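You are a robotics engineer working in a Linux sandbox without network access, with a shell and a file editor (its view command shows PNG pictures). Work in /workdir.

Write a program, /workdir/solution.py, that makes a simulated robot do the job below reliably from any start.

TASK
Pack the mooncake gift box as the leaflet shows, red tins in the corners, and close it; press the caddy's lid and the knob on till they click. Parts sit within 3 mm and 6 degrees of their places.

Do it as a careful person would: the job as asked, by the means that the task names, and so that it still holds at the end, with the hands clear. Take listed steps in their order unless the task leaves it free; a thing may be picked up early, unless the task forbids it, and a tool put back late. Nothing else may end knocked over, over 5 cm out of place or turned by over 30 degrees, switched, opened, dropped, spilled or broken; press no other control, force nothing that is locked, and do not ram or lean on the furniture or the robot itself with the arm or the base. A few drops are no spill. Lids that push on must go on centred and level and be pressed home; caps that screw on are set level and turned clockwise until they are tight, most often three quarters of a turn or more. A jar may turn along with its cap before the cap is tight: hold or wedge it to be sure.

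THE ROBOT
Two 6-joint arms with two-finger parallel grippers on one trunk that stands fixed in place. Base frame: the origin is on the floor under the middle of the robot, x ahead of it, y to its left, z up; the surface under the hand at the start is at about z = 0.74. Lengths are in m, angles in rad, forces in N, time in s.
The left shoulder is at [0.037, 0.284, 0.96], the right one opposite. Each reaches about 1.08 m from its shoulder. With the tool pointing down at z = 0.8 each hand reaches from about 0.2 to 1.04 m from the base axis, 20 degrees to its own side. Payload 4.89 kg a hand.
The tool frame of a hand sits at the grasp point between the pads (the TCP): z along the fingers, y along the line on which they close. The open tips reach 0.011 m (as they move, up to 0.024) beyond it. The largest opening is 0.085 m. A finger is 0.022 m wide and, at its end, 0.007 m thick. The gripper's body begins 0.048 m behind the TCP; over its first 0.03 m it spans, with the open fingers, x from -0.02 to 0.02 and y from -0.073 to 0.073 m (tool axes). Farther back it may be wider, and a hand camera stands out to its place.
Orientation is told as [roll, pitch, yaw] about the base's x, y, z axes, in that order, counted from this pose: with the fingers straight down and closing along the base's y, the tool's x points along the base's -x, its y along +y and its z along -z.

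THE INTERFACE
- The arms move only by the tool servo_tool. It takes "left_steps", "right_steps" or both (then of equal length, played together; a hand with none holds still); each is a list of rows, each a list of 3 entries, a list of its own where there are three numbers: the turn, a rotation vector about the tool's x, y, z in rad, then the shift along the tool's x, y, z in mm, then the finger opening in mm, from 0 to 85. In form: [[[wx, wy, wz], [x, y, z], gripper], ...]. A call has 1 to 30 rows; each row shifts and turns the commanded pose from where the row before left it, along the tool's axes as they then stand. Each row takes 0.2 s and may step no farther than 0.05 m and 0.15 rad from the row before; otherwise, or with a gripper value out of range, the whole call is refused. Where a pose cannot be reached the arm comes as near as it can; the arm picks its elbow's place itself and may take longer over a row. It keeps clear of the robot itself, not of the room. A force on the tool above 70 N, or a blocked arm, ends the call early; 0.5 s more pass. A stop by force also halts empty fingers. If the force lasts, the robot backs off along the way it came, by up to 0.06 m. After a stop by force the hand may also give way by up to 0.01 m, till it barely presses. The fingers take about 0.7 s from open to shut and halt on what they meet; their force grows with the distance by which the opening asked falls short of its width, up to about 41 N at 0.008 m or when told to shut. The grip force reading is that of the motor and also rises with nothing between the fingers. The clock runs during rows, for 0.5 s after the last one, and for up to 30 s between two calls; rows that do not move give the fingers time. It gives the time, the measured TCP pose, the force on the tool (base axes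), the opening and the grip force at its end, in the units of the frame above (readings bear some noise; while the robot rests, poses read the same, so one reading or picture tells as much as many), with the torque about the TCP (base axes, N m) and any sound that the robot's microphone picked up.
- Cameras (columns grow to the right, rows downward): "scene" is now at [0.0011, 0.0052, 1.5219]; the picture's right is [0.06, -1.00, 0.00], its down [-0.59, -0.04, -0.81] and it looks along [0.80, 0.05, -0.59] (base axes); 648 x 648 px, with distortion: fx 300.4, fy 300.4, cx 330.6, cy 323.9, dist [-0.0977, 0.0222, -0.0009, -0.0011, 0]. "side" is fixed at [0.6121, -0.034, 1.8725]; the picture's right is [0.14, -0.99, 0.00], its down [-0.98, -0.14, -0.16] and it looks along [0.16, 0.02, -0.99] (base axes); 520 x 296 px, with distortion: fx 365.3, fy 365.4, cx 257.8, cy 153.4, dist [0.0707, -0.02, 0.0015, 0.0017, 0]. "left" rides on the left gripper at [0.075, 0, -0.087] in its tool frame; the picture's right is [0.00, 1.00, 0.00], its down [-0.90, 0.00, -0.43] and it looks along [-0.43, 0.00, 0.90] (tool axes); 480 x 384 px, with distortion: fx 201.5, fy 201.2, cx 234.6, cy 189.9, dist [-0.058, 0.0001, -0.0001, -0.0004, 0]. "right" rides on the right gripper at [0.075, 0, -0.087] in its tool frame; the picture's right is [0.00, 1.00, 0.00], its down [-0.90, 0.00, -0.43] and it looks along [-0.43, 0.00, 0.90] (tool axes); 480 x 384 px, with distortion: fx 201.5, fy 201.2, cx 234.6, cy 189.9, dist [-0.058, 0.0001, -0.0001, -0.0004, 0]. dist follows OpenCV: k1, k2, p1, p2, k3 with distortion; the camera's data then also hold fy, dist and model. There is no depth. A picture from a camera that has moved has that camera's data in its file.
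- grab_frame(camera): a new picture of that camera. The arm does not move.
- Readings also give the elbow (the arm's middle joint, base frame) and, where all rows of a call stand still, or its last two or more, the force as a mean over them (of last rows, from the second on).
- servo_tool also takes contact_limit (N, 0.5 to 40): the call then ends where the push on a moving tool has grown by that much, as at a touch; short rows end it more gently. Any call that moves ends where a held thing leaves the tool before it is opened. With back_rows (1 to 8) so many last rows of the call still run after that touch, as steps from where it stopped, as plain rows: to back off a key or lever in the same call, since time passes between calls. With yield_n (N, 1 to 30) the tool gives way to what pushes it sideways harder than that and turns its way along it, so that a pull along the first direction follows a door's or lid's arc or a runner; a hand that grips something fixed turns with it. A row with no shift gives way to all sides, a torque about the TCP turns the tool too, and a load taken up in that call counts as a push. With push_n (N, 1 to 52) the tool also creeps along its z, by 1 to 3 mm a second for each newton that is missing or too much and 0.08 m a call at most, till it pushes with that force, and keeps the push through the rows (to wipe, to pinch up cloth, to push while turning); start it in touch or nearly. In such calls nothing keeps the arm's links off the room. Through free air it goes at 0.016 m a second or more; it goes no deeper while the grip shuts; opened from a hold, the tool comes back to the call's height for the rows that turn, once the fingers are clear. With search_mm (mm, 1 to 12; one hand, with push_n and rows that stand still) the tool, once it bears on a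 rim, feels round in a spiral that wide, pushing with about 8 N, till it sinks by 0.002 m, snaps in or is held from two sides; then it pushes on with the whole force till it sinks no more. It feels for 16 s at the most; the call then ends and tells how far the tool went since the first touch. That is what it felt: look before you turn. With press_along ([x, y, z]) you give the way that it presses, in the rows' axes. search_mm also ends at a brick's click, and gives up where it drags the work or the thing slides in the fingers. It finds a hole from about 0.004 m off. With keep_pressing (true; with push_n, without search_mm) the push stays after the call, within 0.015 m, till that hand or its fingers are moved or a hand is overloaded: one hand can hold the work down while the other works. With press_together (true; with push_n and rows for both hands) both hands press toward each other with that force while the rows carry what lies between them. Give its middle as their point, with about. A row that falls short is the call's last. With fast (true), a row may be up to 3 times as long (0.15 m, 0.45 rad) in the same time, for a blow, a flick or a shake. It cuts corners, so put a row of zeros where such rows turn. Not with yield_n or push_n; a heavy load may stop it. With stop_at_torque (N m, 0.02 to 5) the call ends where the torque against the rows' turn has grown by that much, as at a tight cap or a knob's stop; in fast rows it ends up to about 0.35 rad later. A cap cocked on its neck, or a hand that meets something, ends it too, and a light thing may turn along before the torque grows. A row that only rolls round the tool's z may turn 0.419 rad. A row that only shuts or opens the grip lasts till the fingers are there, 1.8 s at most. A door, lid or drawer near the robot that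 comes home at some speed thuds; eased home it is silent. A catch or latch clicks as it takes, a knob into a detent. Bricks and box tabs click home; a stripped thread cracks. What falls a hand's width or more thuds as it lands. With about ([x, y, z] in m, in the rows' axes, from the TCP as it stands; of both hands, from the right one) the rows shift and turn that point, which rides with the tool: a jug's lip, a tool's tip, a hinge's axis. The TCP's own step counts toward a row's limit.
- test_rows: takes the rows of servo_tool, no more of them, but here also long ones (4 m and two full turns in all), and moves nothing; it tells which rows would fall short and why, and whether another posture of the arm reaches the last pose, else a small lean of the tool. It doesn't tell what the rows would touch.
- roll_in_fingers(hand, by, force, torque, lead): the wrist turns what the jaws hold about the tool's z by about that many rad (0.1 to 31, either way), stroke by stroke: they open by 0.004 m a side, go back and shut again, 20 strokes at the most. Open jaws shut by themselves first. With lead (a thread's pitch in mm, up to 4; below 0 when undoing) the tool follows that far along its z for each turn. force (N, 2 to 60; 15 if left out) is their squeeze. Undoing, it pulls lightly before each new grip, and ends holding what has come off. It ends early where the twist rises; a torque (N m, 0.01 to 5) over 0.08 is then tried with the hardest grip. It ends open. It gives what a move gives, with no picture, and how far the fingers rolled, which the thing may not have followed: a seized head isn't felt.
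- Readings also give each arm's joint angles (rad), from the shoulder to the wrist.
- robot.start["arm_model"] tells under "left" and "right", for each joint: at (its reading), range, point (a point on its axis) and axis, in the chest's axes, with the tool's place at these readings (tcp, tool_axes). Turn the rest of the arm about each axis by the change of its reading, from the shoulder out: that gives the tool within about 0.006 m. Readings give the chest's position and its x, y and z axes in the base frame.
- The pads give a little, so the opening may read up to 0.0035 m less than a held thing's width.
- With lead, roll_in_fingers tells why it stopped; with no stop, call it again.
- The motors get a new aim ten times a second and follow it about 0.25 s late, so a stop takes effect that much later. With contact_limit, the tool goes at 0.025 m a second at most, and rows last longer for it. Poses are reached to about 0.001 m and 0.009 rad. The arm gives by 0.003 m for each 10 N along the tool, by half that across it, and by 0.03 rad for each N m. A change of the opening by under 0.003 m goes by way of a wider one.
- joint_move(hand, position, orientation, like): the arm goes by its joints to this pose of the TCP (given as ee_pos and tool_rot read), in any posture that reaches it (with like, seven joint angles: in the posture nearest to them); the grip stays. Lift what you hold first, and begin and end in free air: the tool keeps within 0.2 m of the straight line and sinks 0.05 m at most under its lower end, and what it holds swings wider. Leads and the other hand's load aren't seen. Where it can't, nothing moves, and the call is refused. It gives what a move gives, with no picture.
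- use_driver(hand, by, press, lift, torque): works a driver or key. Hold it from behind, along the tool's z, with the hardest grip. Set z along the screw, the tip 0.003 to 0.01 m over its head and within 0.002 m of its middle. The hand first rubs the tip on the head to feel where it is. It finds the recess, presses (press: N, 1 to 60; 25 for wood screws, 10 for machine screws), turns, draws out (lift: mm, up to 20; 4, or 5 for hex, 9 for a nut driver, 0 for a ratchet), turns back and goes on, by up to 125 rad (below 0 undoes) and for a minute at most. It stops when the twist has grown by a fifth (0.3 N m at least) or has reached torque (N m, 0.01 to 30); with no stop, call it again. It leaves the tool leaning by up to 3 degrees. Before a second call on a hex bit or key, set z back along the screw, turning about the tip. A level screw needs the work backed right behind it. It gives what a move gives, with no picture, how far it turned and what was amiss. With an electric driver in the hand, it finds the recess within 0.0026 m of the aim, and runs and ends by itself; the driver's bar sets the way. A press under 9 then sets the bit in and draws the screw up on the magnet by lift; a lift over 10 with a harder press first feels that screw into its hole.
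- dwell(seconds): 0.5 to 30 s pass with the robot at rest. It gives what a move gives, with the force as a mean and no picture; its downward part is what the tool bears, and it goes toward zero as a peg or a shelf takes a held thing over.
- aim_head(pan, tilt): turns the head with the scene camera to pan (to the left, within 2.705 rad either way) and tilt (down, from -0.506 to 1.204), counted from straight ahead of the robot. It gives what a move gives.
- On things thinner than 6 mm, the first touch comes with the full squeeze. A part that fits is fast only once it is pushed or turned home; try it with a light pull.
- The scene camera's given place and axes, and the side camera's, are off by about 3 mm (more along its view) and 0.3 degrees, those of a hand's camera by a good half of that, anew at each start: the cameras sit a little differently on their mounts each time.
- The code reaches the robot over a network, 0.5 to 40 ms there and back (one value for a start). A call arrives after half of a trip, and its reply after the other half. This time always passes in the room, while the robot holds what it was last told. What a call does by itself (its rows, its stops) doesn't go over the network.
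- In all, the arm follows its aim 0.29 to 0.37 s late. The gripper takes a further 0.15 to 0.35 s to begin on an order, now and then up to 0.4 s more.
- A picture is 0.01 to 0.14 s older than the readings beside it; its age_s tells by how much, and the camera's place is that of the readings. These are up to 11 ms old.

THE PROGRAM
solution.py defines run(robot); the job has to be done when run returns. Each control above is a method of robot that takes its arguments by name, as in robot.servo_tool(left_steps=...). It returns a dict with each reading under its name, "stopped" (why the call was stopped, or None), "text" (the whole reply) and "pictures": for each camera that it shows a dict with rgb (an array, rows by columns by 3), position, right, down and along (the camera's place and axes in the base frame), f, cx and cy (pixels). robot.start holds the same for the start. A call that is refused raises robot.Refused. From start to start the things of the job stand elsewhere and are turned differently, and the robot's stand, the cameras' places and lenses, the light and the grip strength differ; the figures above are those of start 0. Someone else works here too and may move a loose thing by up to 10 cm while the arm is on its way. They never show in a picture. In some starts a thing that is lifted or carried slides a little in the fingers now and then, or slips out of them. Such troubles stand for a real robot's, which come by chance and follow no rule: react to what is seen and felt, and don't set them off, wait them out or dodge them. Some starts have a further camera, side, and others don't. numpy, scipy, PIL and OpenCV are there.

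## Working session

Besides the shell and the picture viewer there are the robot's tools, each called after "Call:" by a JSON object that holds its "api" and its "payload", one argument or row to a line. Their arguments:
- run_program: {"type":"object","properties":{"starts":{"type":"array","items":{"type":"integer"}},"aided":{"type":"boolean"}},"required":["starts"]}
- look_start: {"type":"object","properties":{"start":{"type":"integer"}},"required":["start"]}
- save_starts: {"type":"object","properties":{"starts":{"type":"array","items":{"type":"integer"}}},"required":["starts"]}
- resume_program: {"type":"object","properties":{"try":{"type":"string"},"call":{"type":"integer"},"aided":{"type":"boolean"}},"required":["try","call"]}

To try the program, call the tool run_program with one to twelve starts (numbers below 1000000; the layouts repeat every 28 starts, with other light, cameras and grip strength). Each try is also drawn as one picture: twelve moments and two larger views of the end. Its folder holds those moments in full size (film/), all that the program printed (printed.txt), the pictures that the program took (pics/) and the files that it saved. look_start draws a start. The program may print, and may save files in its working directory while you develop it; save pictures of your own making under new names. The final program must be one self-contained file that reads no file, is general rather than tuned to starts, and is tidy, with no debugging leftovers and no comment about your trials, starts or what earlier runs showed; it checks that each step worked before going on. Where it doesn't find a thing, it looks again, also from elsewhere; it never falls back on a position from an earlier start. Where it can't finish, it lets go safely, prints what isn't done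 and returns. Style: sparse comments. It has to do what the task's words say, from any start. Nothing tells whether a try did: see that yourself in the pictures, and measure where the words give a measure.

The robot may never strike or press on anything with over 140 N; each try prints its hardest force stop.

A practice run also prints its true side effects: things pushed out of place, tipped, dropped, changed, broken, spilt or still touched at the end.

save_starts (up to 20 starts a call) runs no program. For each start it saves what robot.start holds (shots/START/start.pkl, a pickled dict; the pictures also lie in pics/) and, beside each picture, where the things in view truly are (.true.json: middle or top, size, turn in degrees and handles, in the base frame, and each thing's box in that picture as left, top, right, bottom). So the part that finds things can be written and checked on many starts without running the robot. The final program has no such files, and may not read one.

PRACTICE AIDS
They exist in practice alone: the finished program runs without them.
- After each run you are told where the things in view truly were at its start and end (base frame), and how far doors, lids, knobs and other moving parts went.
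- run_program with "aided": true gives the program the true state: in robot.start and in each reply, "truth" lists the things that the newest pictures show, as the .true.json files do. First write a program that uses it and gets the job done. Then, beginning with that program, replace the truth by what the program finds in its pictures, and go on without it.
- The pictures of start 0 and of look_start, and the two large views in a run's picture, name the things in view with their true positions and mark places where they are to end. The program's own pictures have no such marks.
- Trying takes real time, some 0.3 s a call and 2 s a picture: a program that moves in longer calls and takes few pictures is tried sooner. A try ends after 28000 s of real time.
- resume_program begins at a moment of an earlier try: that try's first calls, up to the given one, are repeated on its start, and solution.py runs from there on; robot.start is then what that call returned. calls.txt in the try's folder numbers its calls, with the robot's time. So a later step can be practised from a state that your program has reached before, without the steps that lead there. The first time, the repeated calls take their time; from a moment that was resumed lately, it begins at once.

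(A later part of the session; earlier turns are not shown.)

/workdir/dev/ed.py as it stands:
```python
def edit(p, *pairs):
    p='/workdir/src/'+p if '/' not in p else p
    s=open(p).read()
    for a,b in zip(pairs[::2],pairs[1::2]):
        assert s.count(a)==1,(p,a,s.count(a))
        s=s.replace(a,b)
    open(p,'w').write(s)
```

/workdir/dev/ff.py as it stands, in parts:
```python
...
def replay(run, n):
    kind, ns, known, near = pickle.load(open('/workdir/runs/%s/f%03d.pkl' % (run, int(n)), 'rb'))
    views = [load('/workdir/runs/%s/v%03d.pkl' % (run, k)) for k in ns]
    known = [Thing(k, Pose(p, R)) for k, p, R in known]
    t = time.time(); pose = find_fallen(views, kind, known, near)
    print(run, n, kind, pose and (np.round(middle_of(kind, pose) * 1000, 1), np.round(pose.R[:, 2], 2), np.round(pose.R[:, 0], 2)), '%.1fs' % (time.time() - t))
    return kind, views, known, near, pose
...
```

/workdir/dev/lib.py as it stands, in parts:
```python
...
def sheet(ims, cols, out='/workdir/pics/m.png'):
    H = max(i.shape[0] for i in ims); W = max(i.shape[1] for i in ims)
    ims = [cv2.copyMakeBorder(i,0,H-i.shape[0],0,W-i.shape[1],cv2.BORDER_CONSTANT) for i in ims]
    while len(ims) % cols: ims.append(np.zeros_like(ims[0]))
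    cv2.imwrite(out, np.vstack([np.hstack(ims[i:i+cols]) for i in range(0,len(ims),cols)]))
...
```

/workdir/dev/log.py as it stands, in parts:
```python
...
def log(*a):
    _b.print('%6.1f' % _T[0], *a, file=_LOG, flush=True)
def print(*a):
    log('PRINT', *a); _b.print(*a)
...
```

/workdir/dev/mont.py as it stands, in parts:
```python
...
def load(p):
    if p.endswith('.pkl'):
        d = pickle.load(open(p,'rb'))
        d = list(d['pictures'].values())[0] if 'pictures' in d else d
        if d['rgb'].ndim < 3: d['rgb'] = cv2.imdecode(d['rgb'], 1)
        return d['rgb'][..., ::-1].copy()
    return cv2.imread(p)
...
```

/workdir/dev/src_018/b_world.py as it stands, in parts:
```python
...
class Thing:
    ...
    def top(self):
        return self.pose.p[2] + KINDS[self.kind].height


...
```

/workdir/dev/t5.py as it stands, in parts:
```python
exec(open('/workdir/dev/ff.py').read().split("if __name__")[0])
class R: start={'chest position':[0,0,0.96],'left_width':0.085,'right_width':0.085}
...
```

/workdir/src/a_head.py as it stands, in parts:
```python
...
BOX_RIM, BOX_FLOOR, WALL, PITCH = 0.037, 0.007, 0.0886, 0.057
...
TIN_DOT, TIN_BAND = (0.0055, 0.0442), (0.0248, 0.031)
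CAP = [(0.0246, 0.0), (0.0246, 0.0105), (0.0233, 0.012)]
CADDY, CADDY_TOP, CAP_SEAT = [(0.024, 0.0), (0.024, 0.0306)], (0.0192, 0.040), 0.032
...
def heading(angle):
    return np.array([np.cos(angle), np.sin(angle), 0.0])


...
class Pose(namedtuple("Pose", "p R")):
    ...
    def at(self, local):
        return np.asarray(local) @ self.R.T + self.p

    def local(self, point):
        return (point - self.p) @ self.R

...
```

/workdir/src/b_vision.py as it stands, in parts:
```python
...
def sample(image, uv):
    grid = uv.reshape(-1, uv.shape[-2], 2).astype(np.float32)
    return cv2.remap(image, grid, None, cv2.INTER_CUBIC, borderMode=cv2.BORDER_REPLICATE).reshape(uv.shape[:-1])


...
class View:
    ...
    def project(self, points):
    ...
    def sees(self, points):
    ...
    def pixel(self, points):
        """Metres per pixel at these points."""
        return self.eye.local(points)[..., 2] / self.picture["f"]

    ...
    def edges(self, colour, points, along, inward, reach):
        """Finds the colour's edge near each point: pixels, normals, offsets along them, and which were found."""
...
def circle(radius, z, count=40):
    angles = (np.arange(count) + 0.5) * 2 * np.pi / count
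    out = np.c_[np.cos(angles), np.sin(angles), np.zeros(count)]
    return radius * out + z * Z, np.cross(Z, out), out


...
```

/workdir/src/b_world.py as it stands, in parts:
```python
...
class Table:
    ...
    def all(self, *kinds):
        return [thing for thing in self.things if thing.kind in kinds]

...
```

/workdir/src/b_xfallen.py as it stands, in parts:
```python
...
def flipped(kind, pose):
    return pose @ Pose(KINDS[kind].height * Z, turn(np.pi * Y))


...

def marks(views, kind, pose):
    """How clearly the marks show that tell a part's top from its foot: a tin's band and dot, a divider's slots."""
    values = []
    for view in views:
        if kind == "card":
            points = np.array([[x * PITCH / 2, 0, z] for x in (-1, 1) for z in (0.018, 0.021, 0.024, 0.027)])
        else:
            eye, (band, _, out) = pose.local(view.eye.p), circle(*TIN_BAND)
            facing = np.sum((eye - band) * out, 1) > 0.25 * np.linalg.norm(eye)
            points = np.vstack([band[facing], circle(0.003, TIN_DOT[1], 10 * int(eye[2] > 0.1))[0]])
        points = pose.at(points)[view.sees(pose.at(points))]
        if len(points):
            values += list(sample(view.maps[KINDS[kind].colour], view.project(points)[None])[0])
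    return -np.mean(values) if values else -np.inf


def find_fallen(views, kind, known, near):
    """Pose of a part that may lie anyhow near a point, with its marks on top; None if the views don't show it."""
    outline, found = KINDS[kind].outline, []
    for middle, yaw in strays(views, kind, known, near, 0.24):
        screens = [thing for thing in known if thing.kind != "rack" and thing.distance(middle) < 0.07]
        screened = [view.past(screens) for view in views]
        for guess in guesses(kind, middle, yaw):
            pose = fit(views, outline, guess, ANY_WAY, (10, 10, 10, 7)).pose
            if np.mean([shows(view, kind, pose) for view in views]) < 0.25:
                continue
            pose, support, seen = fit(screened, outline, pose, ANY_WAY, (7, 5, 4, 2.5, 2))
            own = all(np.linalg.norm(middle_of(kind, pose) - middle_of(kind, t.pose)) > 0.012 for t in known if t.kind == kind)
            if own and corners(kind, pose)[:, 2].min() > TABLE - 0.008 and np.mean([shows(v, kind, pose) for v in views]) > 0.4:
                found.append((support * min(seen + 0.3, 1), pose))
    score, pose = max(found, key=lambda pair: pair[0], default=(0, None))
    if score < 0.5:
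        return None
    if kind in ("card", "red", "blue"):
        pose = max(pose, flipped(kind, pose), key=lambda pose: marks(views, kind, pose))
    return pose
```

```bash
cd /workdir && cat dev/ff.py dev/lib.py dev/log.py dev/drop.py dev/mkd.sh dev/mk.sh dev/sum.py dev/ed.py; ls; ls runs 2>/dev/null | tail -30
```

```text
# replays find_fallen on saved inputs: python dev/ff.py run fNNN [...]
exec(open('/workdir/dev/lib.py').read())
import time
def replay(run, n):
    kind, ns, known, near = pickle.load(open('/workdir/runs/%s/f%03d.pkl' % (run, int(n)), 'rb'))
    views = [load('/workdir/runs/%s/v%03d.pkl' % (run, k)) for k in ns]
    known = [Thing(k, Pose(p, R)) for k, p, R in known]
    t = time.time(); pose = find_fallen(views, kind, known, near)
    print(run, n, kind, pose and (np.round(middle_of(kind, pose) * 1000, 1), np.round(pose.R[:, 2], 2), np.round(pose.R[:, 0], 2)), '%.1fs' % (time.time() - t))
    return kind, views, known, near, pose
if __name__ == '__main__':
    ims = []
    for n in sys.argv[2:]:
        kind, views, known, near, pose = replay(sys.argv[1], n)
        c = middle_of(kind, pose) if pose else np.r_[near[:2], 0.77]
        r = 40 if pose and KINDS[kind].radius else 100
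        ims += [cv2.resize(draw(v, [(kind, pose)] if pose else [], scale=4 if r < 50 else 2, crop=around(v, c, r)), (300, 300)) for v in views]
    sheet(ims, 6)
import sys, pickle, glob, os, json
os.environ['OMP_NUM_THREADS']='1'
import numpy as np
np.set_printoptions(suppress=True, linewidth=200, precision=4)
_src = ''.join(open(f).read() for f in sorted(glob.glob('/workdir/src/*.py')))
exec(compile(_src, 'sol', 'exec'))
def load(path, lens=None, grey=None):
    d = pickle.load(open(path,'rb')); cam = list(d['pictures'])[0]; pic = d['pictures'][cam]
    if pic['rgb'].ndim < 3: pic['rgb'] = cv2.imdecode(pic['rgb'], 1)
    r,p,y = d[cam+'_tool_rot']; T = Pose.tool(d[cam+'_ee_pos'], y, -p, r)
    if lens is None: lens = Pose(*d['lens']) if 'lens' in d else T.inverse() @ eye_of(pic)
    if grey is None: grey = d['grey'] if 'grey' in d else grey_of(pic)
    v = View(pic, T, lens, d.get(cam+'_width', 0.085), grey); v.d = d; v.cam = cam; v.name = os.path.basename(path)[:-4]; v.path = path
    return v
def draw(v, items, scale=2, crop=None, free=False):
    im = v.picture['rgb'][..., ::-1].copy()
    if free: im[v.free == 0] = im[v.free == 0]//2 + np.array([60,0,60],np.uint8)
    im = cv2.resize(im, None, fx=scale, fy=scale, interpolation=cv2.INTER_CUBIC)
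    for outline, pose in items:
        if isinstance(outline, str): outline = KINDS[outline].outline
        for colour, P, T, I in outline(pose.local(v.eye.p)):
            if len(P):
                for u in v.project(pose.at(P)):
                    cv2.circle(im, tuple(np.round(((u+0.5)*scale-0.5)*8).astype(int)), 8, (255,255,0), -1, cv2.LINE_AA, 3)
    if crop: im = im[int(crop[1]*scale):int(crop[3]*scale), int(crop[0]*scale):int(crop[2]*scale)]
    return im
def sheet(ims, cols, out='/workdir/pics/m.png'):
    H = max(i.shape[0] for i in ims); W = max(i.shape[1] for i in ims)
    ims = [cv2.copyMakeBorder(i,0,H-i.shape[0],0,W-i.shape[1],cv2.BORDER_CONSTANT) for i in ims]
    while len(ims) % cols: ims.append(np.zeros_like(ims[0]))
    cv2.imwrite(out, np.vstack([np.hstack(ims[i:i+cols]) for i in range(0,len(ims),cols)]))
def around(v, p, r):
    u = v.project(np.array(p)); return (max(0,int(u[0]-r)), max(0,int(u[1]-r)), int(u[0]+r), int(u[1]+r))


# ======== development logging (not part of the final program)
import pickle as _pk, builtins as _b, time as _time
np.set_printoptions(suppress=True, linewidth=200, precision=4)
_LOG = open('log.txt', 'w'); _N = [0]; _T = [0.0]
def log(*a):
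    _b.print('%6.1f' % _T[0], *a, file=_LOG, flush=True)
def print(*a):
    log('PRINT', *a); _b.print(*a)
def _mm(v): return np.round(np.asarray(v) * 1000, 1).tolist()
def _wrap(cls, name, after=None, before=None):
    old = getattr(cls, name)
    def new(self, *a, **k):
        pre = before(self, *a, **k) if before else None
        r = old(self, *a, **k)
        if after: after(self, r, pre, *a, **k)
        return r
    setattr(cls, name, new)
def _played(arm, r, pre, rows, **k):
    _T[0] = arm.reply['time_s']
    heard = [l for l in arm.reply['text'].splitlines() if l.startswith('heard')]
    if (r and 'as much as was asked' not in r) or heard: log('  !!', arm.hand, r and r[:160], heard, 'at', _mm(arm.pose.p), 'w', arm.width)
_wrap(Arm, 'play', _played)
def _snapped(arm, v, pre):
    _N[0] += 1; v.n = _N[0]
    pic = dict(v.picture); pic['rgb'] = cv2.imencode('.png', pic['rgb'])[1]
    d = {k: x for k, x in arm.reply.items() if k.startswith(arm.hand)}
    _pk.dump({**d, 'pictures': {arm.hand: pic}, 'lens': tuple(arm.lens), 'grey': arm.grey, 'things': [(t.kind, *t.pose) for t in _P[0].table.things], 'packed': [(t.kind, *t.pose) for t in _P[0].contents()], 'load': _P[0].load and (_P[0].load.kind, *_P[0].load.held)}, open('v%03d.pkl' % _N[0], 'wb'))
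_wrap(Arm, 'snap', _snapped)
_P = []
_wrap(Packer, '__init__', lambda s, *a: _P.append(s))
_wrap(Arm, 'feel', lambda a, r, pre, by, limit, *x, **k: log('   feel', limit, 'asked', _mm(by[2]), 'went', _mm(a.pose.p - pre), r, 'F', a.force.tolist(), 'T', a.reply[a.hand + '_ft_torque']), lambda a, *x, **k: a.pose.p)
_wrap(Arm, 'grip', lambda a, r, pre, o: log('   grip', _mm(o), '->', _mm(r), a.reply[a.hand + '_grip_force']))
def _meas(s, f, pre, view):
    d = pre.inverse() @ (view.tool.inverse() @ f.pose)
    log('   inhand v%03d' % view.n, s.load.kind, 'd', _mm(d.p), 'rot', _mm(rotvec(d.R)), 'sup %.2f seen %.2f' % (f.support, f.seen), 'w', _mm(s.load.arm.width))
_wrap(Worker, 'measure_load', _meas, lambda s, v: s.load.held)
def _upd(t, r, pre, view, wanted, packed):
    old, p0 = pre
    if wanted is not None:
        log('   see v%03d' % view.n, wanted.kind, _mm(wanted.pose.p[:2]), 'd', _mm((wanted.pose.p - p0.p)[:2]), 'dyaw', _mm(wanted.pose.yaw - p0.yaw), '' if wanted in t.things else 'LOST')
    for x in old:
        if x not in t.things: log('   GONE v%03d' % view.n, x.kind, _mm(x.pose.p[:2]))
    for x in t.things:
        if x not in old: log('   NEW v%03d' % view.n, x.kind, _mm(x.pose.p[:2]), round(x.pose.yaw, 2))
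_wrap(Table, 'update', _upd, lambda t, v, w, p: (list(t.things), w and w.pose))
_wrap(Worker, 'survey', lambda s, *a: log('survey to v%03d' % _N[0], [(t.kind, *np.round(t.pose.p[:2], 2).tolist()) for t in s.table.things]))
_wrap(Worker, 'pick', None, lambda s, t, p: log(' pick', t.kind, p.arm.hand, 'tilt %.1f cost %.2f' % (p.grip.pose.angles[1], p.cost), 'grip', _mm(p.grip.pose.p), _mm(p.grip.width)))
_wrap(Worker, 'lower', lambda s, r, pre, seat, *a, **k: log('   lower left', _mm(r), 'off', _mm(seat.local(s.load.pose.p)[:2]), 'rot', _mm(rotvec(seat.R.T @ s.load.pose.R))) if s.load else None)
for _n in 'calibrate insert_divider pack press_on check_all close_box'.split():
    _wrap(Packer, _n, None, lambda s, *a, _n=_n: log('STEP', _n, [getattr(x, 'name', x) for x in a if isinstance(x, (str, Place))]))
for _n in 'shift_box relocate put_back hand_over level_divider'.split():
    _wrap(Packer, _n, None, lambda s, *a, _n=_n: log('  DO', _n))
_wrap(Packer, 'put_down', lambda s, r, pre, sites: log('  DID put_down', _mm(sites[0].p), 'lean %.2f' % sites[0].lean))
_wrap(Packer, 'centre', None, lambda s, k, p, seat: log('  DO centre', k, _mm(p.p - seat.p)))
_wrap(Packer, 'tamp', lambda s, r, *a: log('  DID tamp', _mm(r)))
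_wrap(Packer, 'rock_in', lambda s, r, pre, seat: log('   rock', r, _mm(seat.local(s.load.pose.p)), 'yaw', _mm(wrap(s.load.pose.yaw - seat.yaw)), 'F', s.load.arm.force, 'T %.2f' % (s.load.arm.torque @ seat.R[:, 1])))
_sits, _fallen = sits, find_fallen
def sits(view, kind, seat):
    p = _sits(view, kind, seat)
    log('   check v%03d' % _N[0], kind, 'BAD' if p is None else _mm((p.p - seat.p)[:2]))
    return p
def find_fallen(views, kind, known, near):
    p = _fallen(views, kind, known, near)
    _pk.dump((kind, [v.n for v in views], [(t.kind, *t.pose) for t in known], near), open('f%03d.pkl' % _N[0], 'wb'))
    log('  FALLEN v%03d' % _N[0], kind, 'near', _mm(near), p and ('at', _mm(middle_of(kind, p)), 'axis', np.round(p.R[:, 2], 2).tolist()))
    return p


# ======== development harness: opens the fingers on the way, to practise the recovery
_rng = None
_go = Arm.go
_state = {'step': None, 'todo': None}
def _go_drop(arm, *goals, stride=0.04, rest=2):
    w = _P[0]; todo = _state['todo']
    if todo is not None and w.holds(arm) and apart(arm.pose.p, goals[-1].p) > 0.012:
        if todo > 1:
            _state['todo'] = todo - 1.0
        else:
            _state['todo'] = None
            rows = arm.rows(goals, stride) + arm.still(3)
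            k = max(0, int(todo * (len(rows) - 3)) - 2)
            rows = rows[:k + 3]
            for r in range(k, len(rows)): rows[r] = [rows[r][0], rows[r][1], min(85.0, 1000 * arm.width + 9)]
            arm.play(rows); arm.play([[[0.0] * 3, [0.0] * 3, rows[-1][2]]] * 3)
            log('  DROP', w.load.kind, _mm(w.load.pose.p))
            arm.play(arm.still(5))
            return 'dropped'
    return _go(arm, *goals, stride=stride, rest=rest)
Arm.go = _go_drop
def _arm_drop(s, *a):
    name = next((getattr(x, 'name', x) for x in a if isinstance(x, (str, Place))), 'lid')
    todo = _state['plan'].get(name)
    _state['todo'] = todo.pop(0) if todo else None
for _n in 'insert_divider pack press_on close_box'.split():
    _wrap(Packer, _n, None, _arm_drop)
def run(robot):
    rng = np.random.default_rng(int(abs(robot.start['left_ee_pos'][0]) * 1e4) + SEED)
    _state['plan'] = DROPS(rng)
    _state['plan'] = {k: np.round(np.atleast_1d(v), 2).tolist() for k, v in _state['plan'].items()}
    log('PLAN', _state['plan'])
    p = Packer(robot)
    p.done |= {n for n in [x.name for x in PLACES] + ["caddy's lid", "knob", "last check", "box lid"] if not any(n.startswith(k) for k in ONLY)}
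    _skipped = set(p.done); _c = Worker.contents
    Worker.contents = lambda s: [Thing(pl.kind, s.one("box").pose @ pl.seat) for pl in PLACES if pl.name in s.done - _skipped and s.table.all("box")]
    if 'last check' in _skipped: Packer.check_all = lambda s: None
    p.work()
cd /workdir; (cat src/*.py dev/log.py dev/drop.py; echo "SEED = ${3:-0}"; echo "DROPS = lambda rng: $1"; echo "ONLY = ${2:-['']}") > solution.py; python -m py_compile solution.py; date
cd /workdir; cat src/*.py dev/log.py > solution.py; python -m py_compile solution.py; date
import sys, re, glob, ast
for d in sorted(sum([glob.glob('/workdir/runs/%s*' % a) for a in sys.argv[1:]], [])):
    print('==', d.split('/')[-1]); step = ''; final = []; n = 0; shown = False
    for l in open(d + '/log.txt'):
        l = l.rstrip(); t, r = l[:6].strip(), l[6:].strip(); show = False
        if r.startswith('STEP'): step = r[5:]; n += 1; shown = False; continue
        if r.startswith('pick'): step = step.split(' | ')[0] + ' | ' + r[5:r.index('cost')]; continue
        v = [ast.literal_eval(x) for x in re.findall(r'\[[-0-9., ]+\]', r) if ',' in x]
        if r.startswith('inhand'):
            sup = float(re.search(r'sup (\S+)', r).group(1))
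            show = sup < 0.8 or (' knob ' not in r and (max(map(abs, v[0])) > 1.7 or max(map(abs, v[1])) > 25))
        elif r.startswith('see'): show = 'LOST' in r or max(map(abs, v[1])) > 4
        elif r.startswith('!!'): show = 'as much as was asked' not in r or 'snap' not in r; r = r[:90] + ' .. ' + r[r.rindex('['  , 0, r.rindex(' at ')):] if len(r) > 150 else r
        elif r.startswith('rock'): show = 'False' in r
        elif r.startswith('seated'): show = abs(v[0][2]) > 1.2
        elif r.startswith('lower'): show = max(map(abs, v[0])) > 2.8 or (abs(float(r.split()[2])) > 3.5 and 'knob' not in step)
        elif r.startswith('check'):
            show = 'BAD' in r
            if step.startswith('check_all') and not show: final.append(round((v[0][0] ** 2 + v[0][1] ** 2) ** .5, 1))
        elif r.startswith('survey'): show = n > 0; r = r[:14]
        elif r.split()[0] in ('feel', 'grip', 'order'): pass
        else: show = True
        if show:
            if not shown: print(' #%d' % n, step); shown = True
            print('   ', t, r[:170])
    print('   final', final)
def edit(p, *pairs):
    p='/workdir/src/'+p if '/' not in p else p
    s=open(p).read()
    for a,b in zip(pairs[::2],pairs[1::2]):
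        assert s.count(a)==1,(p,a,s.count(a))
        s=s.replace(a,b)
    open(p,'w').write(s)
__pycache__
dev
pics
runs
shots
solution.py
src
start0
014_start4
015_start0
015_start1
015_start3
015_start5
016_start0
016_start3
016_start5
017_start3
017_start6
017_start7
018_start0
018_start1
018_start5
018_start6
018_start7
018_start9
019_start10
019_start2
019_start4
019_start8
020_start28
020_start31
020_start35
021_start29
021_start33
022_start30
022_start34
023_start34
024_start34
```

```bash
cd /workdir && python - <<'E'
exec(open('dev/ed.py').read())
edit('b_xfallen.py',
'''def marks(views, kind, pose):
    """How clearly the marks show that tell a part's top from its foot: a tin's band and dot, a divider's slots."""
    values = []
''','''def hollowness(view, pose, z):
    """How much darker a face of the caddy's lid is just inside its rim."""
    rim, ring = (pose.at(circle(radius, z)[0]) for radius in (0.0232, 0.0195))
    seen = view.sees(rim) & view.sees(ring)
    if seen.sum() < 8:
        return 0.0
    rim, ring = (sample(view.rgb[..., 1], view.project(points[seen])[None]).mean() for points in (rim, ring))
    return np.log(max(rim, 0.01) / max(ring, 0.01)) - 0.15


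def marks(views, kind, pose):
    """How clearly the marks show that tell top from foot: a tin's band and dot, a divider's slots, a lid's hollow."""
    if kind == "cap":
        eyes = [pose.local(view.eye.p) for view in views]
        return -sum(eye[2] / np.linalg.norm(eye) * hollowness(view, pose, CAP[-1][1] * (eye[2] > 0))
                    for view, eye in zip(views, eyes))
    values = []
''',
'''    if kind in ("card", "red", "blue"):
        pose = max''','''    if kind in ("card", "red", "blue", "cap"):
        pose = max''')
E
cat > dev/t6.py <<'E'
exec(open('/workdir/dev/ff.py').read().split("if __name__")[0])
for run in sys.argv[1:]:
  for f in sorted(glob.glob('/workdir/runs/%s*/f*.pkl' % run)):
    d = pickle.load(open(f,'rb'))
    if d[0] != 'cap': continue
    kind, views, known, near, pose = replay(f.split('/')[-2], f[-7:-4])
    if pose: print('    marks', marks(views, kind, pose), marks(views, kind, flipped(kind, pose)))
E
python dev/t6.py 022 023 024
```

```text
022_start34 028 cap (array([695.1, 198.5, 744.2]), array([0.  , 0.02, 1.  ]), array([ 0.97,  0.23, -0.  ])) 6.6s
    marks 1.1662945833592435 -1.1544287721621274
022_start34 034 cap (array([695.3, 198.3, 746.3]), array([0.03, 0.03, 1.  ]), array([ 1.  , -0.  , -0.03])) 7.3s
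    marks 1.3066348131436611 -1.2972428145907051
022_start34 042 cap (array([692.7, 111.3, 788.6]), array([ 0.01, -0.  ,  1.  ]), array([ 0.92,  0.39, -0.01])) 4.3s
    marks 0.7763041668017683 -0.764178971468246
022_start34 048 cap (array([693.2, 111. , 789.9]), array([0.02, 0.  , 1.  ]), array([-0.73,  0.69,  0.01])) 6.0s
    marks 0.9452619863742747 -0.9334064888468786
022_start34 056 cap (array([660.8, 181.2, 764.6]), array([ 0.01, -1.  ,  0.01]), array([0.04, 0.01, 1.  ])) 7.9s
    marks 0.3231124738938257 -0.3547401766229979
```

```bash
cd /workdir && grep -h -E "FALLEN|DROP|PLAN|PRINT|DID|pick tea" runs/023_start34/log.txt runs/024_start34/log.txt | cut -c1-200; cat dev/x4.py; cat > dev/t7.py <<'E'
exec(open('/workdir/dev/ff.py').read().split("if __name__")[0])
def girth(views, pose, z):
    out = []
    for view in views:
        eye = pose.local(view.eye.p); d = np.hypot(*eye[:2])
        if d < 0.4*np.linalg.norm(eye): continue
        tot = []
        for side in (1,-1):
            o = heading(np.arctan2(eye[1], eye[0]) + side*np.arccos(0.024/d))
            pts = pose.at(0.024*o + np.outer(z + np.linspace(-0.003,0.003,4), Z))
            if not view.sees(pts).all(): break
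            uv, n, off, hit = view.edges('jade', pts, np.tile(pose.R[:,2],(4,1)), np.tile(-pose.R@o,(4,1)), 2.5)
            if hit.sum()<3: break
            tot.append(-np.median(off[hit])*view.pixel(pts).mean())
        out.append(sum(tot) if len(tot)==2 else np.nan)
    return np.array(out)*1000
for run in sys.argv[1:]:
  for f in sorted(glob.glob('/workdir/runs/%s*/f*.pkl' % run)):
    d = pickle.load(open(f,'rb'))
    if d[0] != 'tea': continue
    kind, views, known, near, pose = replay(f.split('/')[-2], f[-7:-4])
    if pose: print('    top-foot', np.round(girth(views,pose,0.038)-girth(views,pose,0.006),2))
E
python dev/t7.py 022 023 024
```

```text
 166.8  pick tea right tilt 0.8 cost 0.38 grip [-12.1, 0.0, 34.1] 49.4
 198.8   DID put_down [840.0, -282.0, 764.1] lean 1.57
 222.2   FALLEN v034 tea near [840.0, -282.0, 764.1] ('at', [841.1, -261.1, 764.1], 'axis', [0.0, 1.0, 0.0])
 222.2  pick tea right tilt -0.8 cost 0.40 grip [12.1, 0.0, 9.9] 49.4
 267.0   DID put_down [700.0, 0.0, 784.0] lean 3.14
 294.4   FALLEN v042 tea near [700.0, 0.0, 784.0] ('at', [701.0, 0.2, 760.5], 'axis', [0.0, 0.0, 1.0])
 294.4  pick tea right tilt 1.0 cost 0.51 grip [-14.8, 0.0, 13.5] 49.4
 341.2   FALLEN v049 tea near [701.1, 0.3, 784.0] ('at', [701.0, 0.2, 760.7], 'axis', [0.0, 0.0, 1.0])
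 377.9   DID put_down [830.5, -100.0, 750.6] lean 1.57
 406.0   FALLEN v057 knob near [830.5, -100.0, 750.6] ('at', [814.7, -100.0, 751.1], 'axis', [-1.0, -0.01, -0.01])
 406.0 NO PLAN knob 3.141592653589793
 454.4   DID put_down [820.0, -170.5, 750.6] lean 1.57
 478.9   FALLEN v065 knob near [820.0, -170.5, 750.6] ('at', [820.1, -158.8, 750.3], 'axis', [0.02, 1.0, -0.05])


def run(robot):
    p = Packer(robot)
    p.find_missing()
    for arm in p.arms: p.calibrate(arm)
    for _ in range(3):
        try:
            p.tidy_up(); p.close_caddy(); break
        except Setback as e: log('SETBACK', e)
    for kind in ("tea", "knob"):
        for lean in (np.pi / 2, np.pi, np.pi / 2):
            thing = p.one(kind)
            spots = free_spots(kind, np.array([0.78, -0.1, 0]), p.others())[:6]
            sites = [raised(kind, lying(kind, s.p, yaw, lean), TABLE) for s in spots for yaw in (np.pi / 2, -np.pi / 2, np.pi)]
            try:
                for site in sites:
                    plan = plan_move(p.arms, kind, thing.pose, site, p.others(thing), [g for g in slanted_grips(kind) if g.cost < 0.2])
                    if plan: break
                else:
                    log('NO PLAN', kind, lean); continue
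                p.pick(thing, plan); p.put_down([site])
                p.find_missing()
                t = p.one(kind)
                if t.pose.R[:, 2] @ site.R[:, 2] < 0: t.pose = flipped(kind, t.pose); log('FLIPPED')
            except Setback as e:
                log('SETBACK', e); p.find_missing()
    p.finish()
024_start34 034 tea (array([ 841.1, -261.1,  764.1]), array([0., 1., 0.]), array([ 0.01,  0.  , -1.  ])) 8.6s
    top-foot [0.72 0.37 0.98 0.78 0.86 1.38]
024_start34 042 tea (array([701. ,   0.2, 760.5]), array([0., 0., 1.]), array([ 1.  ,  0.01, -0.  ])) 4.2s
    top-foot [-1.9  -0.43]
024_start34 049 tea (array([701. ,   0.2, 760.7]), array([0., 0., 1.]), array([-0.05,  1.  , -0.  ])) 5.0s
    top-foot [-0.85]
```

```bash
cd /workdir && python - <<'E'
exec(open('dev/ed.py').read())
s = open('src/b_xfallen.py').read()
a, b = s.index('def hollowness'), s.index('def find_fallen')
new = '''# Each of these tells how clearly a view bears out which end of a part is its top.

def shade(view, colour, points):
    points = points[view.sees(points)]
    return -sample(view.maps[colour], view.project(points)[None]).mean() if len(points) else np.nan


def slots_show(view, kind, pose):
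    return shade(view, "gold", pose.at([[x * PITCH / 2, 0, z] for x in (-1, 1) for z in (0.018, 0.021, 0.024, 0.027)]))


def band_shows(view, kind, pose):
    eye, (band, _, out) = pose.local(view.eye.p), circle(*TIN_BAND)
    facing = np.sum((eye - band) * out, 1) > 0.25 * np.linalg.norm(eye)
    return shade(view, kind, pose.at(np.vstack([band[facing], circle(0.003, TIN_DOT[1], 10 * int(eye[2] > 0.1))[0]])))


def hollow_shows(view, kind, pose):
    """The underside of the caddy's lid is dark just inside the rim."""
    eye = pose.local(view.eye.p)
    rim, ring = (shade(view, "dark", pose.at(circle(radius, CAP[-1][1] * (eye[2] > 0))[0])) for radius in (0.0232, 0.0195))
    return eye[2] / np.linalg.norm(eye) * (0.15 - np.log(max(rim, 0.01) / max(ring, 0.01)))


def step_shows(view, kind, pose):
    """The closed caddy is a little wider at its lid."""
    eye, radius = pose.local(view.eye.p), CADDY[0][0]
    if np.hypot(*eye[:2]) < 0.4 * np.linalg.norm(eye):
        return np.nan
    step = 0.0
    for side, (sign, z) in itertools.product((1, -1), ((1, 0.038), (-1, 0.006))):
        out = heading(np.arctan2(eye[1], eye[0]) + side * np.arccos(radius / np.hypot(*eye[:2])))
        points = pose.at(radius * out + np.outer(z + np.linspace(-0.003, 0.003, 4), Z))
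        *_, offset, hit = view.edges("jade", points, pose.R[:, 2], -pose.R @ out, 2.5)
        if hit.sum() < 3 or not view.sees(points).all():
            return np.nan
        step -= sign * np.median(offset[hit]) * view.pixel(points).mean()
    return np.clip(step / 0.001, -1, 1)


MARKS = {"card": slots_show, "red": band_shows, "blue": band_shows, "cap": hollow_shows, "tea": step_shows}


def marks(views, kind, pose):
    values = [value for value in (MARKS[kind](view, kind, pose) for view in views) if not np.isnan(value)]
    return np.mean(values or [-1.0]) + (0.3 if kind == "tea" else 0.001) * pose.R[2, 2]


'''
s = s[:a] + new + s[b:]
s = s.replace('''    if kind in ("card", "red", "blue", "cap"):''', '''    if kind in MARKS:''')
open('src/b_xfallen.py','w').write(s)
E
cat > dev/t6.py <<'E'
exec(open('/workdir/dev/ff.py').read().split("if __name__")[0])
for run in sys.argv[1:]:
  for f in sorted(glob.glob('/workdir/runs/%s*/f*.pkl' % run)):
    kind, views, known, near, pose = replay(f.split('/')[-2], f[-7:-4])
    old = [l for l in open(os.path.dirname(f)+'/log.txt') if 'FALLEN v'+f[-7:-4] in l]
    if pose and kind in MARKS: print('    marks %.3f %.3f' % (marks(views, kind, pose), marks(views, kind, flipped(kind, pose))), 'old', old[0].split("'at',")[-1].strip() if old else '')
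E
(python dev/t6.py 020 > /tmp/a.txt 2>&1 &  python dev/t6.py 021 022 024 > /tmp/b.txt 2>&1; wait); cat /tmp/a.txt /tmp/b.txt | cut -c1-150
```

```text
020_start28 047 red (array([904.5, 174.5, 797. ]), array([0., 0., 1.]), array([-0.03,  1.  , -0.  ])) 18.5s
    marks 0.465 -0.049 old [904.5, 174.5, 797.0], 'axis', [0.0, 0.0, 1.0])
020_start28 065 red (array([714.2, 149.2, 763.6]), array([-1.  , -0.07,  0.01]), array([-0.01, -0.  , -1.  ])) 18.1s
    marks -0.190 -0.206 old [714.2, 149.2, 763.6], 'axis', [-1.0, -0.07, 0.01])
020_start28 071 red (array([715.1, 149.1, 764.1]), array([-1.  , -0.08, -0.  ]), array([ 0.  ,  0.01, -1.  ])) 19.5s
    marks -0.121 -0.195 old [715.1, 149.1, 764.1], 'axis', [-1.0, -0.08, -0.0])
020_start28 089 blue (array([879.5,  76. , 781.1]), array([-0.05,  0.65,  0.76]), array([ 1.  , -0.03,  0.09])) 8.6s
    marks 0.464 0.008 old [879.5, 76.0, 781.1], 'axis', [-0.05, 0.65, 0.76])
020_start28 096 blue (array([879.9,  71.2, 780.8]), array([-0.05,  0.73,  0.68]), array([ 0.01,  0.68, -0.73])) 8.8s
    marks 0.244 -0.037 old [879.9, 71.2, 780.8], 'axis', [-0.05, 0.73, 0.68])
020_start28 103 blue (array([880.3,  68.7, 780.5]), array([-0.06,  0.75,  0.66]), array([ 0.  ,  0.66, -0.75])) 10.1s
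    marks 0.192 -0.042 old [880.3, 68.7, 780.5], 'axis', [-0.06, 0.75, 0.66])
020_start28 110 blue (array([880.1,  68.2, 780.6]), array([-0.05,  0.76,  0.65]), array([ 0.03,  0.65, -0.76])) 10.2s
    marks 0.182 -0.045 old [880.1, 68.2, 780.6], 'axis', [-0.05, 0.76, 0.65])
020_start28 117 blue (array([880.1,  68.2, 780.8]), array([-0.06,  0.76,  0.65]), array([ 0.01,  0.65, -0.76])) 13.3s
    marks 0.174 -0.042 old [880.1, 68.2, 780.8], 'axis', [-0.06, 0.76, 0.65])
020_start28 124 blue (array([880.1,  68.1, 781.1]), array([-0.06,  0.76,  0.65]), array([ 0.01,  0.65, -0.76])) 12.0s
    marks 0.176 -0.041 old [880.1, 68.1, 781.1], 'axis', [-0.06, 0.76, 0.65])
020_start31 047 red (array([902.9, 211.1, 797.1]), array([-0.,  0.,  1.]), array([ 1.  , -0.02,  0.  ])) 18.8s
    marks 0.488 -0.020 old [902.9, 211.1, 797.1], 'axis', [-0.0, 0.0, 1.0])
020_start31 073 red (array([916.4,  -3.3, 761.6]), array([0.01, 0.  , 1.  ]), array([ 1.  , -0.  , -0.01])) 17.0s
    marks 0.379 -0.039 old [916.4, -3.3, 761.6], 'axis', [0.01, 0.0, 1.0])
020_start31 097 blue (array([740.4,  94.3, 762. ]), array([-0., -0.,  1.]), array([ 1.  , -0.01,  0.  ])) 5.0s
    marks 0.605 0.047 old [740.4, 94.3, 762.0], 'axis', [-0.0, -0.0, 1.0])
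020_start31 103 blue (array([740.4,  94.6, 761.7]), array([0., 0., 1.]), array([ 1., -0., -0.])) 6.0s
    marks 0.660 0.024 old [740.4, 94.6, 761.7], 'axis', [0.0, 0.0, 1.0])
020_start31 124 blue (array([817.8, 181.9, 779.2]), array([0.01, 0.69, 0.72]), array([-0.  ,  0.72, -0.69])) 5.0s
    marks 0.235 -0.038 old [817.8, 181.9, 779.3], 'axis', [0.01, 0.69, 0.72])
020_start31 131 caddy None 8.0s
020_start31 137 blue (array([817.7, 182.1, 779.4]), array([ 0.  , -0.65,  0.76]), array([ 0.  , -0.76, -0.65])) 8.4s
    marks 0.508 0.034 old [817.7, 182.1, 779.4], 'axis', [0.0, -0.65, 0.76])
020_start31 154 blue (array([716.8, 149.4, 761.9]), array([-0.,  0.,  1.]), array([ 1., -0.,  0.])) 6.3s
    marks 0.681 0.026 old [716.8, 149.4, 761.9], 'axis', [-0.0, 0.0, 1.0])
020_start35 047 red (array([856.6, -17.9, 797. ]), array([0.  , 0.01, 1.  ]), array([ 1.  , -0.01, -0.  ])) 13.3s
    marks 0.477 -0.049 old [856.6, -17.9, 797.0], 'axis', [0.0, 0.01, 1.0])
020_start35 065 red (array([825. , -51.7, 779.8]), array([-0.73,  0.05, -0.69]), array([-0.69,  0.01,  0.73])) 14.7s
    marks 0.085 -0.255 old [825.0, -51.7, 779.9], 'axis', [-0.73, 0.05, -0.69])
020_start35 073 red (array([ 840.3, -219.9,  763.7]), array([-0.03,  1.  ,  0.01]), array([ 0.01,  0.01, -1.  ])) 13.8s
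    marks -0.203 -0.235 old [840.3, -219.9, 763.7], 'axis', [-0.03, 1.0, 0.01])
020_start35 091 blue (array([ 803.8, -206.7,  762.2]), array([ 0.1 ,  0.04, -0.99]), array([-0.99, -0.03, -0.1 ])) 4.7s
    marks 0.242 -0.073 old [803.8, -206.7, 762.1], 'axis', [0.1, 0.04, -0.99])
020_start35 099 blue (array([ 880.6, -222.1,  764. ]), array([0.01, 1.  , 0.01]), array([ 0.  ,  0.01, -1.  ])) 4.7s
    marks -0.038 -0.084 old [880.6, -222.1, 764.0], 'axis', [0.01, 1.0, 0.01])
020_start35 122 blue (array([ 729.7, -363.4,  764.2]), array([-0.04, -1.  , -0.01]), array([-0.  ,  0.01, -1.  ])) 4.1s
    marks 0.019 -0.040 old [729.7, -363.4, 764.2], 'axis', [-0.04, -1.0, -0.01])
020_start35 128 blue (array([ 729.7, -362.8,  764.3]), array([-0.03, -1.  , -0.  ]), array([-0.,  0., -1.])) 4.1s
    marks 0.004 -0.082 old [729.7, -362.8, 764.3], 'axis', [-0.03, -1.0, -0.0])
021_start29 029 card (array([780.8, -47.2, 777.9]), array([ 0.62, -0.78, -0.08]), array([-0.78, -0.62, -0.04])) 7.1s
    marks -0.208 -0.542 old [780.8, -47.2, 777.9], 'axis', [0.62, -0.78, -0.08])
021_start29 043 card (array([773.8, -30.8, 791.7]), array([0., 0., 1.]), array([-0.77,  0.64,  0.  ])) 3.5s
    marks -0.251 -0.382 old [773.7, -30.8, 791.7], 'axis', [0.0, 0.0, 1.0])
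021_start29 056 card (array([ 753.6, -131.7,  760.2]), array([ 0.  , -0.01, -1.  ]), array([-0.21, -0.98,  0.01])) 5.5s
    marks -0.170 -0.359 old [753.6, -131.7, 760.2], 'axis', [0.0, -0.01, -1.0])
021_start29 062 card (array([ 753.4, -131.2,  760.1]), array([ 0., -0., -1.]), array([-0.21, -0.98,  0.  ])) 8.1s
    marks -0.215 -0.398 old [753.4, -131.2, 760.0], 'axis', [0.0, -0.0, -1.0])
021_start33 028 card (array([ 689.7, -136.9,  759.3]), array([-0.01,  0.  ,  1.  ]), array([ 0.02,  1.  , -0.  ])) 5.9s
    marks -0.296 -0.319 old [689.7, -136.9, 759.3], 'axis', [-0.01, 0.0, 1.0])
021_start33 043 card (array([876.8, 180.5, 764.1]), array([-0.11,  0.99, -0.  ]), array([0.98, 0.11, 0.18])) 9.0s
    marks -0.205 -0.498 old [876.8, 180.5, 764.1], 'axis', [-0.11, 0.99, -0.0])
021_start33 056 card (array([850. ,  62.6, 779.5]), array([-1.  , -0.08,  0.01]), array([-0.08,  0.99, -0.07])) 8.1s
    marks -0.227 -0.571 old [850.0, 62.6, 779.5], 'axis', [-1.0, -0.08, 0.01])
021_start33 062 card (array([850.5,  62.2, 779.8]), array([-1.  , -0.08,  0.02]), array([-0.08,  0.99, -0.07])) 9.5s
    marks -0.209 -0.497 old [850.5, 62.2, 779.8], 'axis', [-1.0, -0.08, 0.02])
021_start33 068 card (array([850.3,  62.6, 780.2]), array([-1.  , -0.08,  0.02]), array([ 0.08, -0.99,  0.07])) 8.0s
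    marks -0.206 -0.497 old [850.3, 62.6, 780.2], 'axis', [-1.0, -0.08, 0.02])
021_start33 074 card (array([850.4,  62.3, 779.8]), array([-1.  , -0.08,  0.02]), array([-0.08,  0.99, -0.07])) 8.6s
    marks -0.212 -0.498 old [850.4, 62.4, 779.8], 'axis', [-1.0, -0.08, 0.02])
021_start33 080 card (array([850.5,  62.3, 779.6]), array([-1.  , -0.08,  0.02]), array([-0.08,  0.99, -0.07])) 7.5s
    marks -0.208 -0.499 old [850.5, 62.3, 779.6], 'axis', [-1.0, -0.08, 0.02])
021_start33 086 card (array([850.4,  62.4, 780.2]), array([-1.  , -0.08,  0.02]), array([-0.08,  0.99, -0.07])) 7.5s
    marks -0.211 -0.500 old [850.4, 62.4, 780.2], 'axis', [-1.0, -0.08, 0.02])
022_start30 034 lid (array([878.5, 253.1, 787.3]), array([0.01, 0.18, 0.98]), array([ 0.3 ,  0.94, -0.18])) 12.5s
022_start30 040 lid (array([878.7, 253. , 787.2]), array([0.01, 0.18, 0.98]), array([ 0.3 ,  0.94, -0.18])) 15.7s
022_start30 054 lid (array([878.7, 253. , 787.3]), array([0.01, 0.18, 0.98]), array([ 0.3 ,  0.94, -0.18])) 9.0s
022_start30 060 lid (array([878.6, 253.1, 787.3]), array([0.01, 0.18, 0.98]), array([ 0.3 ,  0.94, -0.18])) 9.5s
022_start30 070 lid (array([863.9, 290.6, 784.3]), array([0.05, 0.19, 0.98]), array([ 0.26,  0.94, -0.2 ])) 9.4s
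022_start30 084 lid (array([864. , 290.4, 784.3]), array([0.06, 0.19, 0.98]), array([ 0.26,  0.94, -0.2 ])) 7.3s
022_start34 028 cap (array([695.1, 198.5, 744.2]), array([0.  , 0.02, 1.  ]), array([ 0.97,  0.23, -0.  ])) 7.7s
    marks 0.196 -0.194 old [695.1, 198.5, 744.2], 'axis', [-0.0, -0.01, -1.0])
022_start34 034 cap (array([695.3, 198.3, 746.3]), array([0.03, 0.03, 1.  ]), array([ 1.  , -0.  , -0.03])) 7.1s
    marks 0.219 -0.217 old [695.3, 198.3, 746.3], 'axis', [0.03, 0.03, 1.0])
022_start34 042 cap (array([692.7, 111.3, 788.6]), array([ 0.01, -0.  ,  1.  ]), array([ 0.92,  0.39, -0.01])) 3.7s
    marks 0.130 -0.128 old [692.6, 111.2, 790.0], 'axis', [0.0, 0.0, 1.0])
022_start34 048 cap (array([693.2, 111. , 789.9]), array([0.02, 0.  , 1.  ]), array([-0.73,  0.69,  0.01])) 5.3s
    marks 0.159 -0.157 old [693.0, 111.0, 788.4], 'axis', [-0.01, -0.01, -1.0])
022_start34 056 cap (array([660.8, 181.2, 764.6]), array([ 0.01, -1.  ,  0.01]), array([0.04, 0.01, 1.  ])) 11.5s
    marks 0.054 -0.059 old [660.8, 181.2, 764.6], 'axis', [-0.01, 1.0, -0.01])
024_start34 034 tea (array([ 841.1, -261.1,  764.1]), array([0., 1., 0.]), array([ 0.01,  0.  , -1.  ])) 9.6s
    marks 0.785 -0.785 old [841.1, -261.1, 764.1], 'axis', [0.0, 1.0, 0.0])
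024_start34 042 tea (array([701. ,   0.2, 760.5]), array([-0., -0., -1.]), array([-1.  , -0.01,  0.  ])) 4.7s
    marks 0.511 -0.417 old [701.0, 0.2, 760.5], 'axis', [0.0, 0.0, 1.0])
024_start34 049 tea (array([701. ,   0.2, 760.7]), array([-0., -0., -1.]), array([ 0.05, -1.  ,  0.  ])) 4.8s
    marks 0.438 -0.546 old [701.0, 0.2, 760.7], 'axis', [0.0, 0.0, 1.0])
024_start34 057 knob (array([ 814.7, -100. ,  751.1]), array([-1.  , -0.01, -0.01]), array([ 0.01, -0.  , -1.  ])) 9.7s
024_start34 065 knob (array([ 820.1, -158.8,  750.3]), array([ 0.02,  1.  , -0.05]), array([-0.  , -0.05, -1.  ])) 10.4s
```

```bash
cd /workdir && ls -t pics | head -40; ls runs/019_start2 | head -20; ls runs/019_start2/film; cat runs/019_start2/printed.txt | head -60 | cut -c1-260
```

```text
m.png
m2.png
m_scene.png
calls.txt
film
film.png
log.txt
pics
printed.txt
solution.py
v001.pkl
v002.pkl
v003.pkl
v004.pkl
v005.pkl
v006.pkl
v007.pkl
v008.pkl
v009.pkl
v010.pkl
v011.pkl
v012.pkl
v013.pkl
00_0s.png
01_50s.png
02_81s.png
03_118s.png
04_147s.png
05_189s.png
06_235s.png
07_294s.png
08_371s.png
09_525s.png
10_653s.png
11_800s.png
The box is packed and closed.
```

View /workdir/start0/pics/000_scene.png

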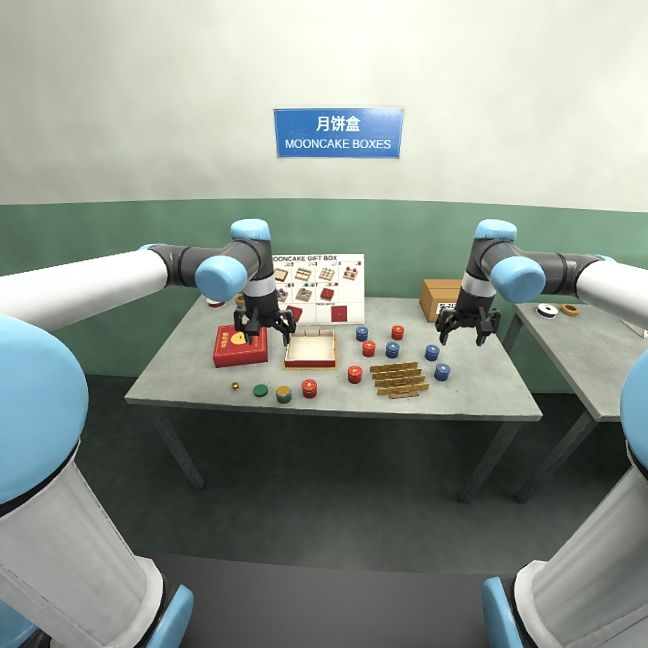

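```bash
cd /workdir && ls runs | head -20; ls runs/001*/ runs/001*/pics runs/002*/pics | head -80; ls dev
```

```text
001_start0
003_start3
004_start3
005_start3
006_start3
007_start0
007_start1
007_start2
007_start36
007_start39
007_start4
007_start40
007_start41
007_start5
007_start6
007_start7
007_start9
008_start3
009_start3
010_start28
runs/001_start0/:
pics

runs/001_start0/pics:
000_left.json
000_left.png
000_right.json
000_right.png
000_scene.json
000_scene.png
000_side.json
000_side.png
a.txt
b.txt
ba0.py
ba1.py
ba2.py
ba3.py
base.py
cal.pk
det.py
dims.py
dims2.py
drop.py
ed.py
ex1.py
ex2.py
ex3.py
ex4.py
ff.py
inhand.pk
layout0.pk
layout1.pk
layout11.pk
layout12.pk
layout13.pk
layout2.pk
layout4.pk
layout5.pk
layout6.pk
layout7.pk
layout8.pk
layout9.pk
lib.py
log.py
map.py
masks.py
mk.sh
mkd.sh
mont.py
mounts0.pk
mounts1.pk
ortho.py
plans.py
q0.npy
src_018
sum.py
t.py
t1.py
t2.py
t3.py
t4.py
t5.py
t6.py
t7.py
tools.py
vis0.py
x1.py
x2.py
x3.py
x4.pyls: cannot access 'runs/002*/pics': No such file or directory
```

```bash
cd /workdir && cat > dev/t8.py <<'E'
exec(open('/workdir/dev/lib.py').read())
ims=[]
for n in range(1,9):
    v = load('/workdir/runs/019_start2/v%03d.pkl' % n)
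    ims.append(v.picture['rgb'][...,::-1])
sheet(ims,4)
E
python dev/t8.py; ls runs/003_start3/pics | head -30; ls runs | sed -n 20,50p | tr '\n' ' '
```

```text
000_left.json
000_left.png
000_right.json
000_right.png
000_scene.json
000_scene.png
000_side.json
000_side.png
002_left.json
002_left.png
004_left.json
004_left.png
006_left.json
006_left.png
009_left.json
009_left.png
011_left.json
011_left.png
013_left.json
013_left.png
015_left.json
015_left.png
018_left.json
018_left.png
020_right.json
020_right.png
022_right.json
022_right.png
025_right.json
025_right.png
010_start28 010_start29 010_start30 010_start32 010_start34 010_start35 010_start37 010_start5 011_start0 011_start1 011_start2 011_start4 012_start3 013_start3 013_start4 014_start3 014_start4 015_start0 015_start1 015_start3 015_start5 016_start0 016_start3 016_start5 017_start3 017_start6 017_start7 018_start0 018_start1 018_start5 018_start6 
```

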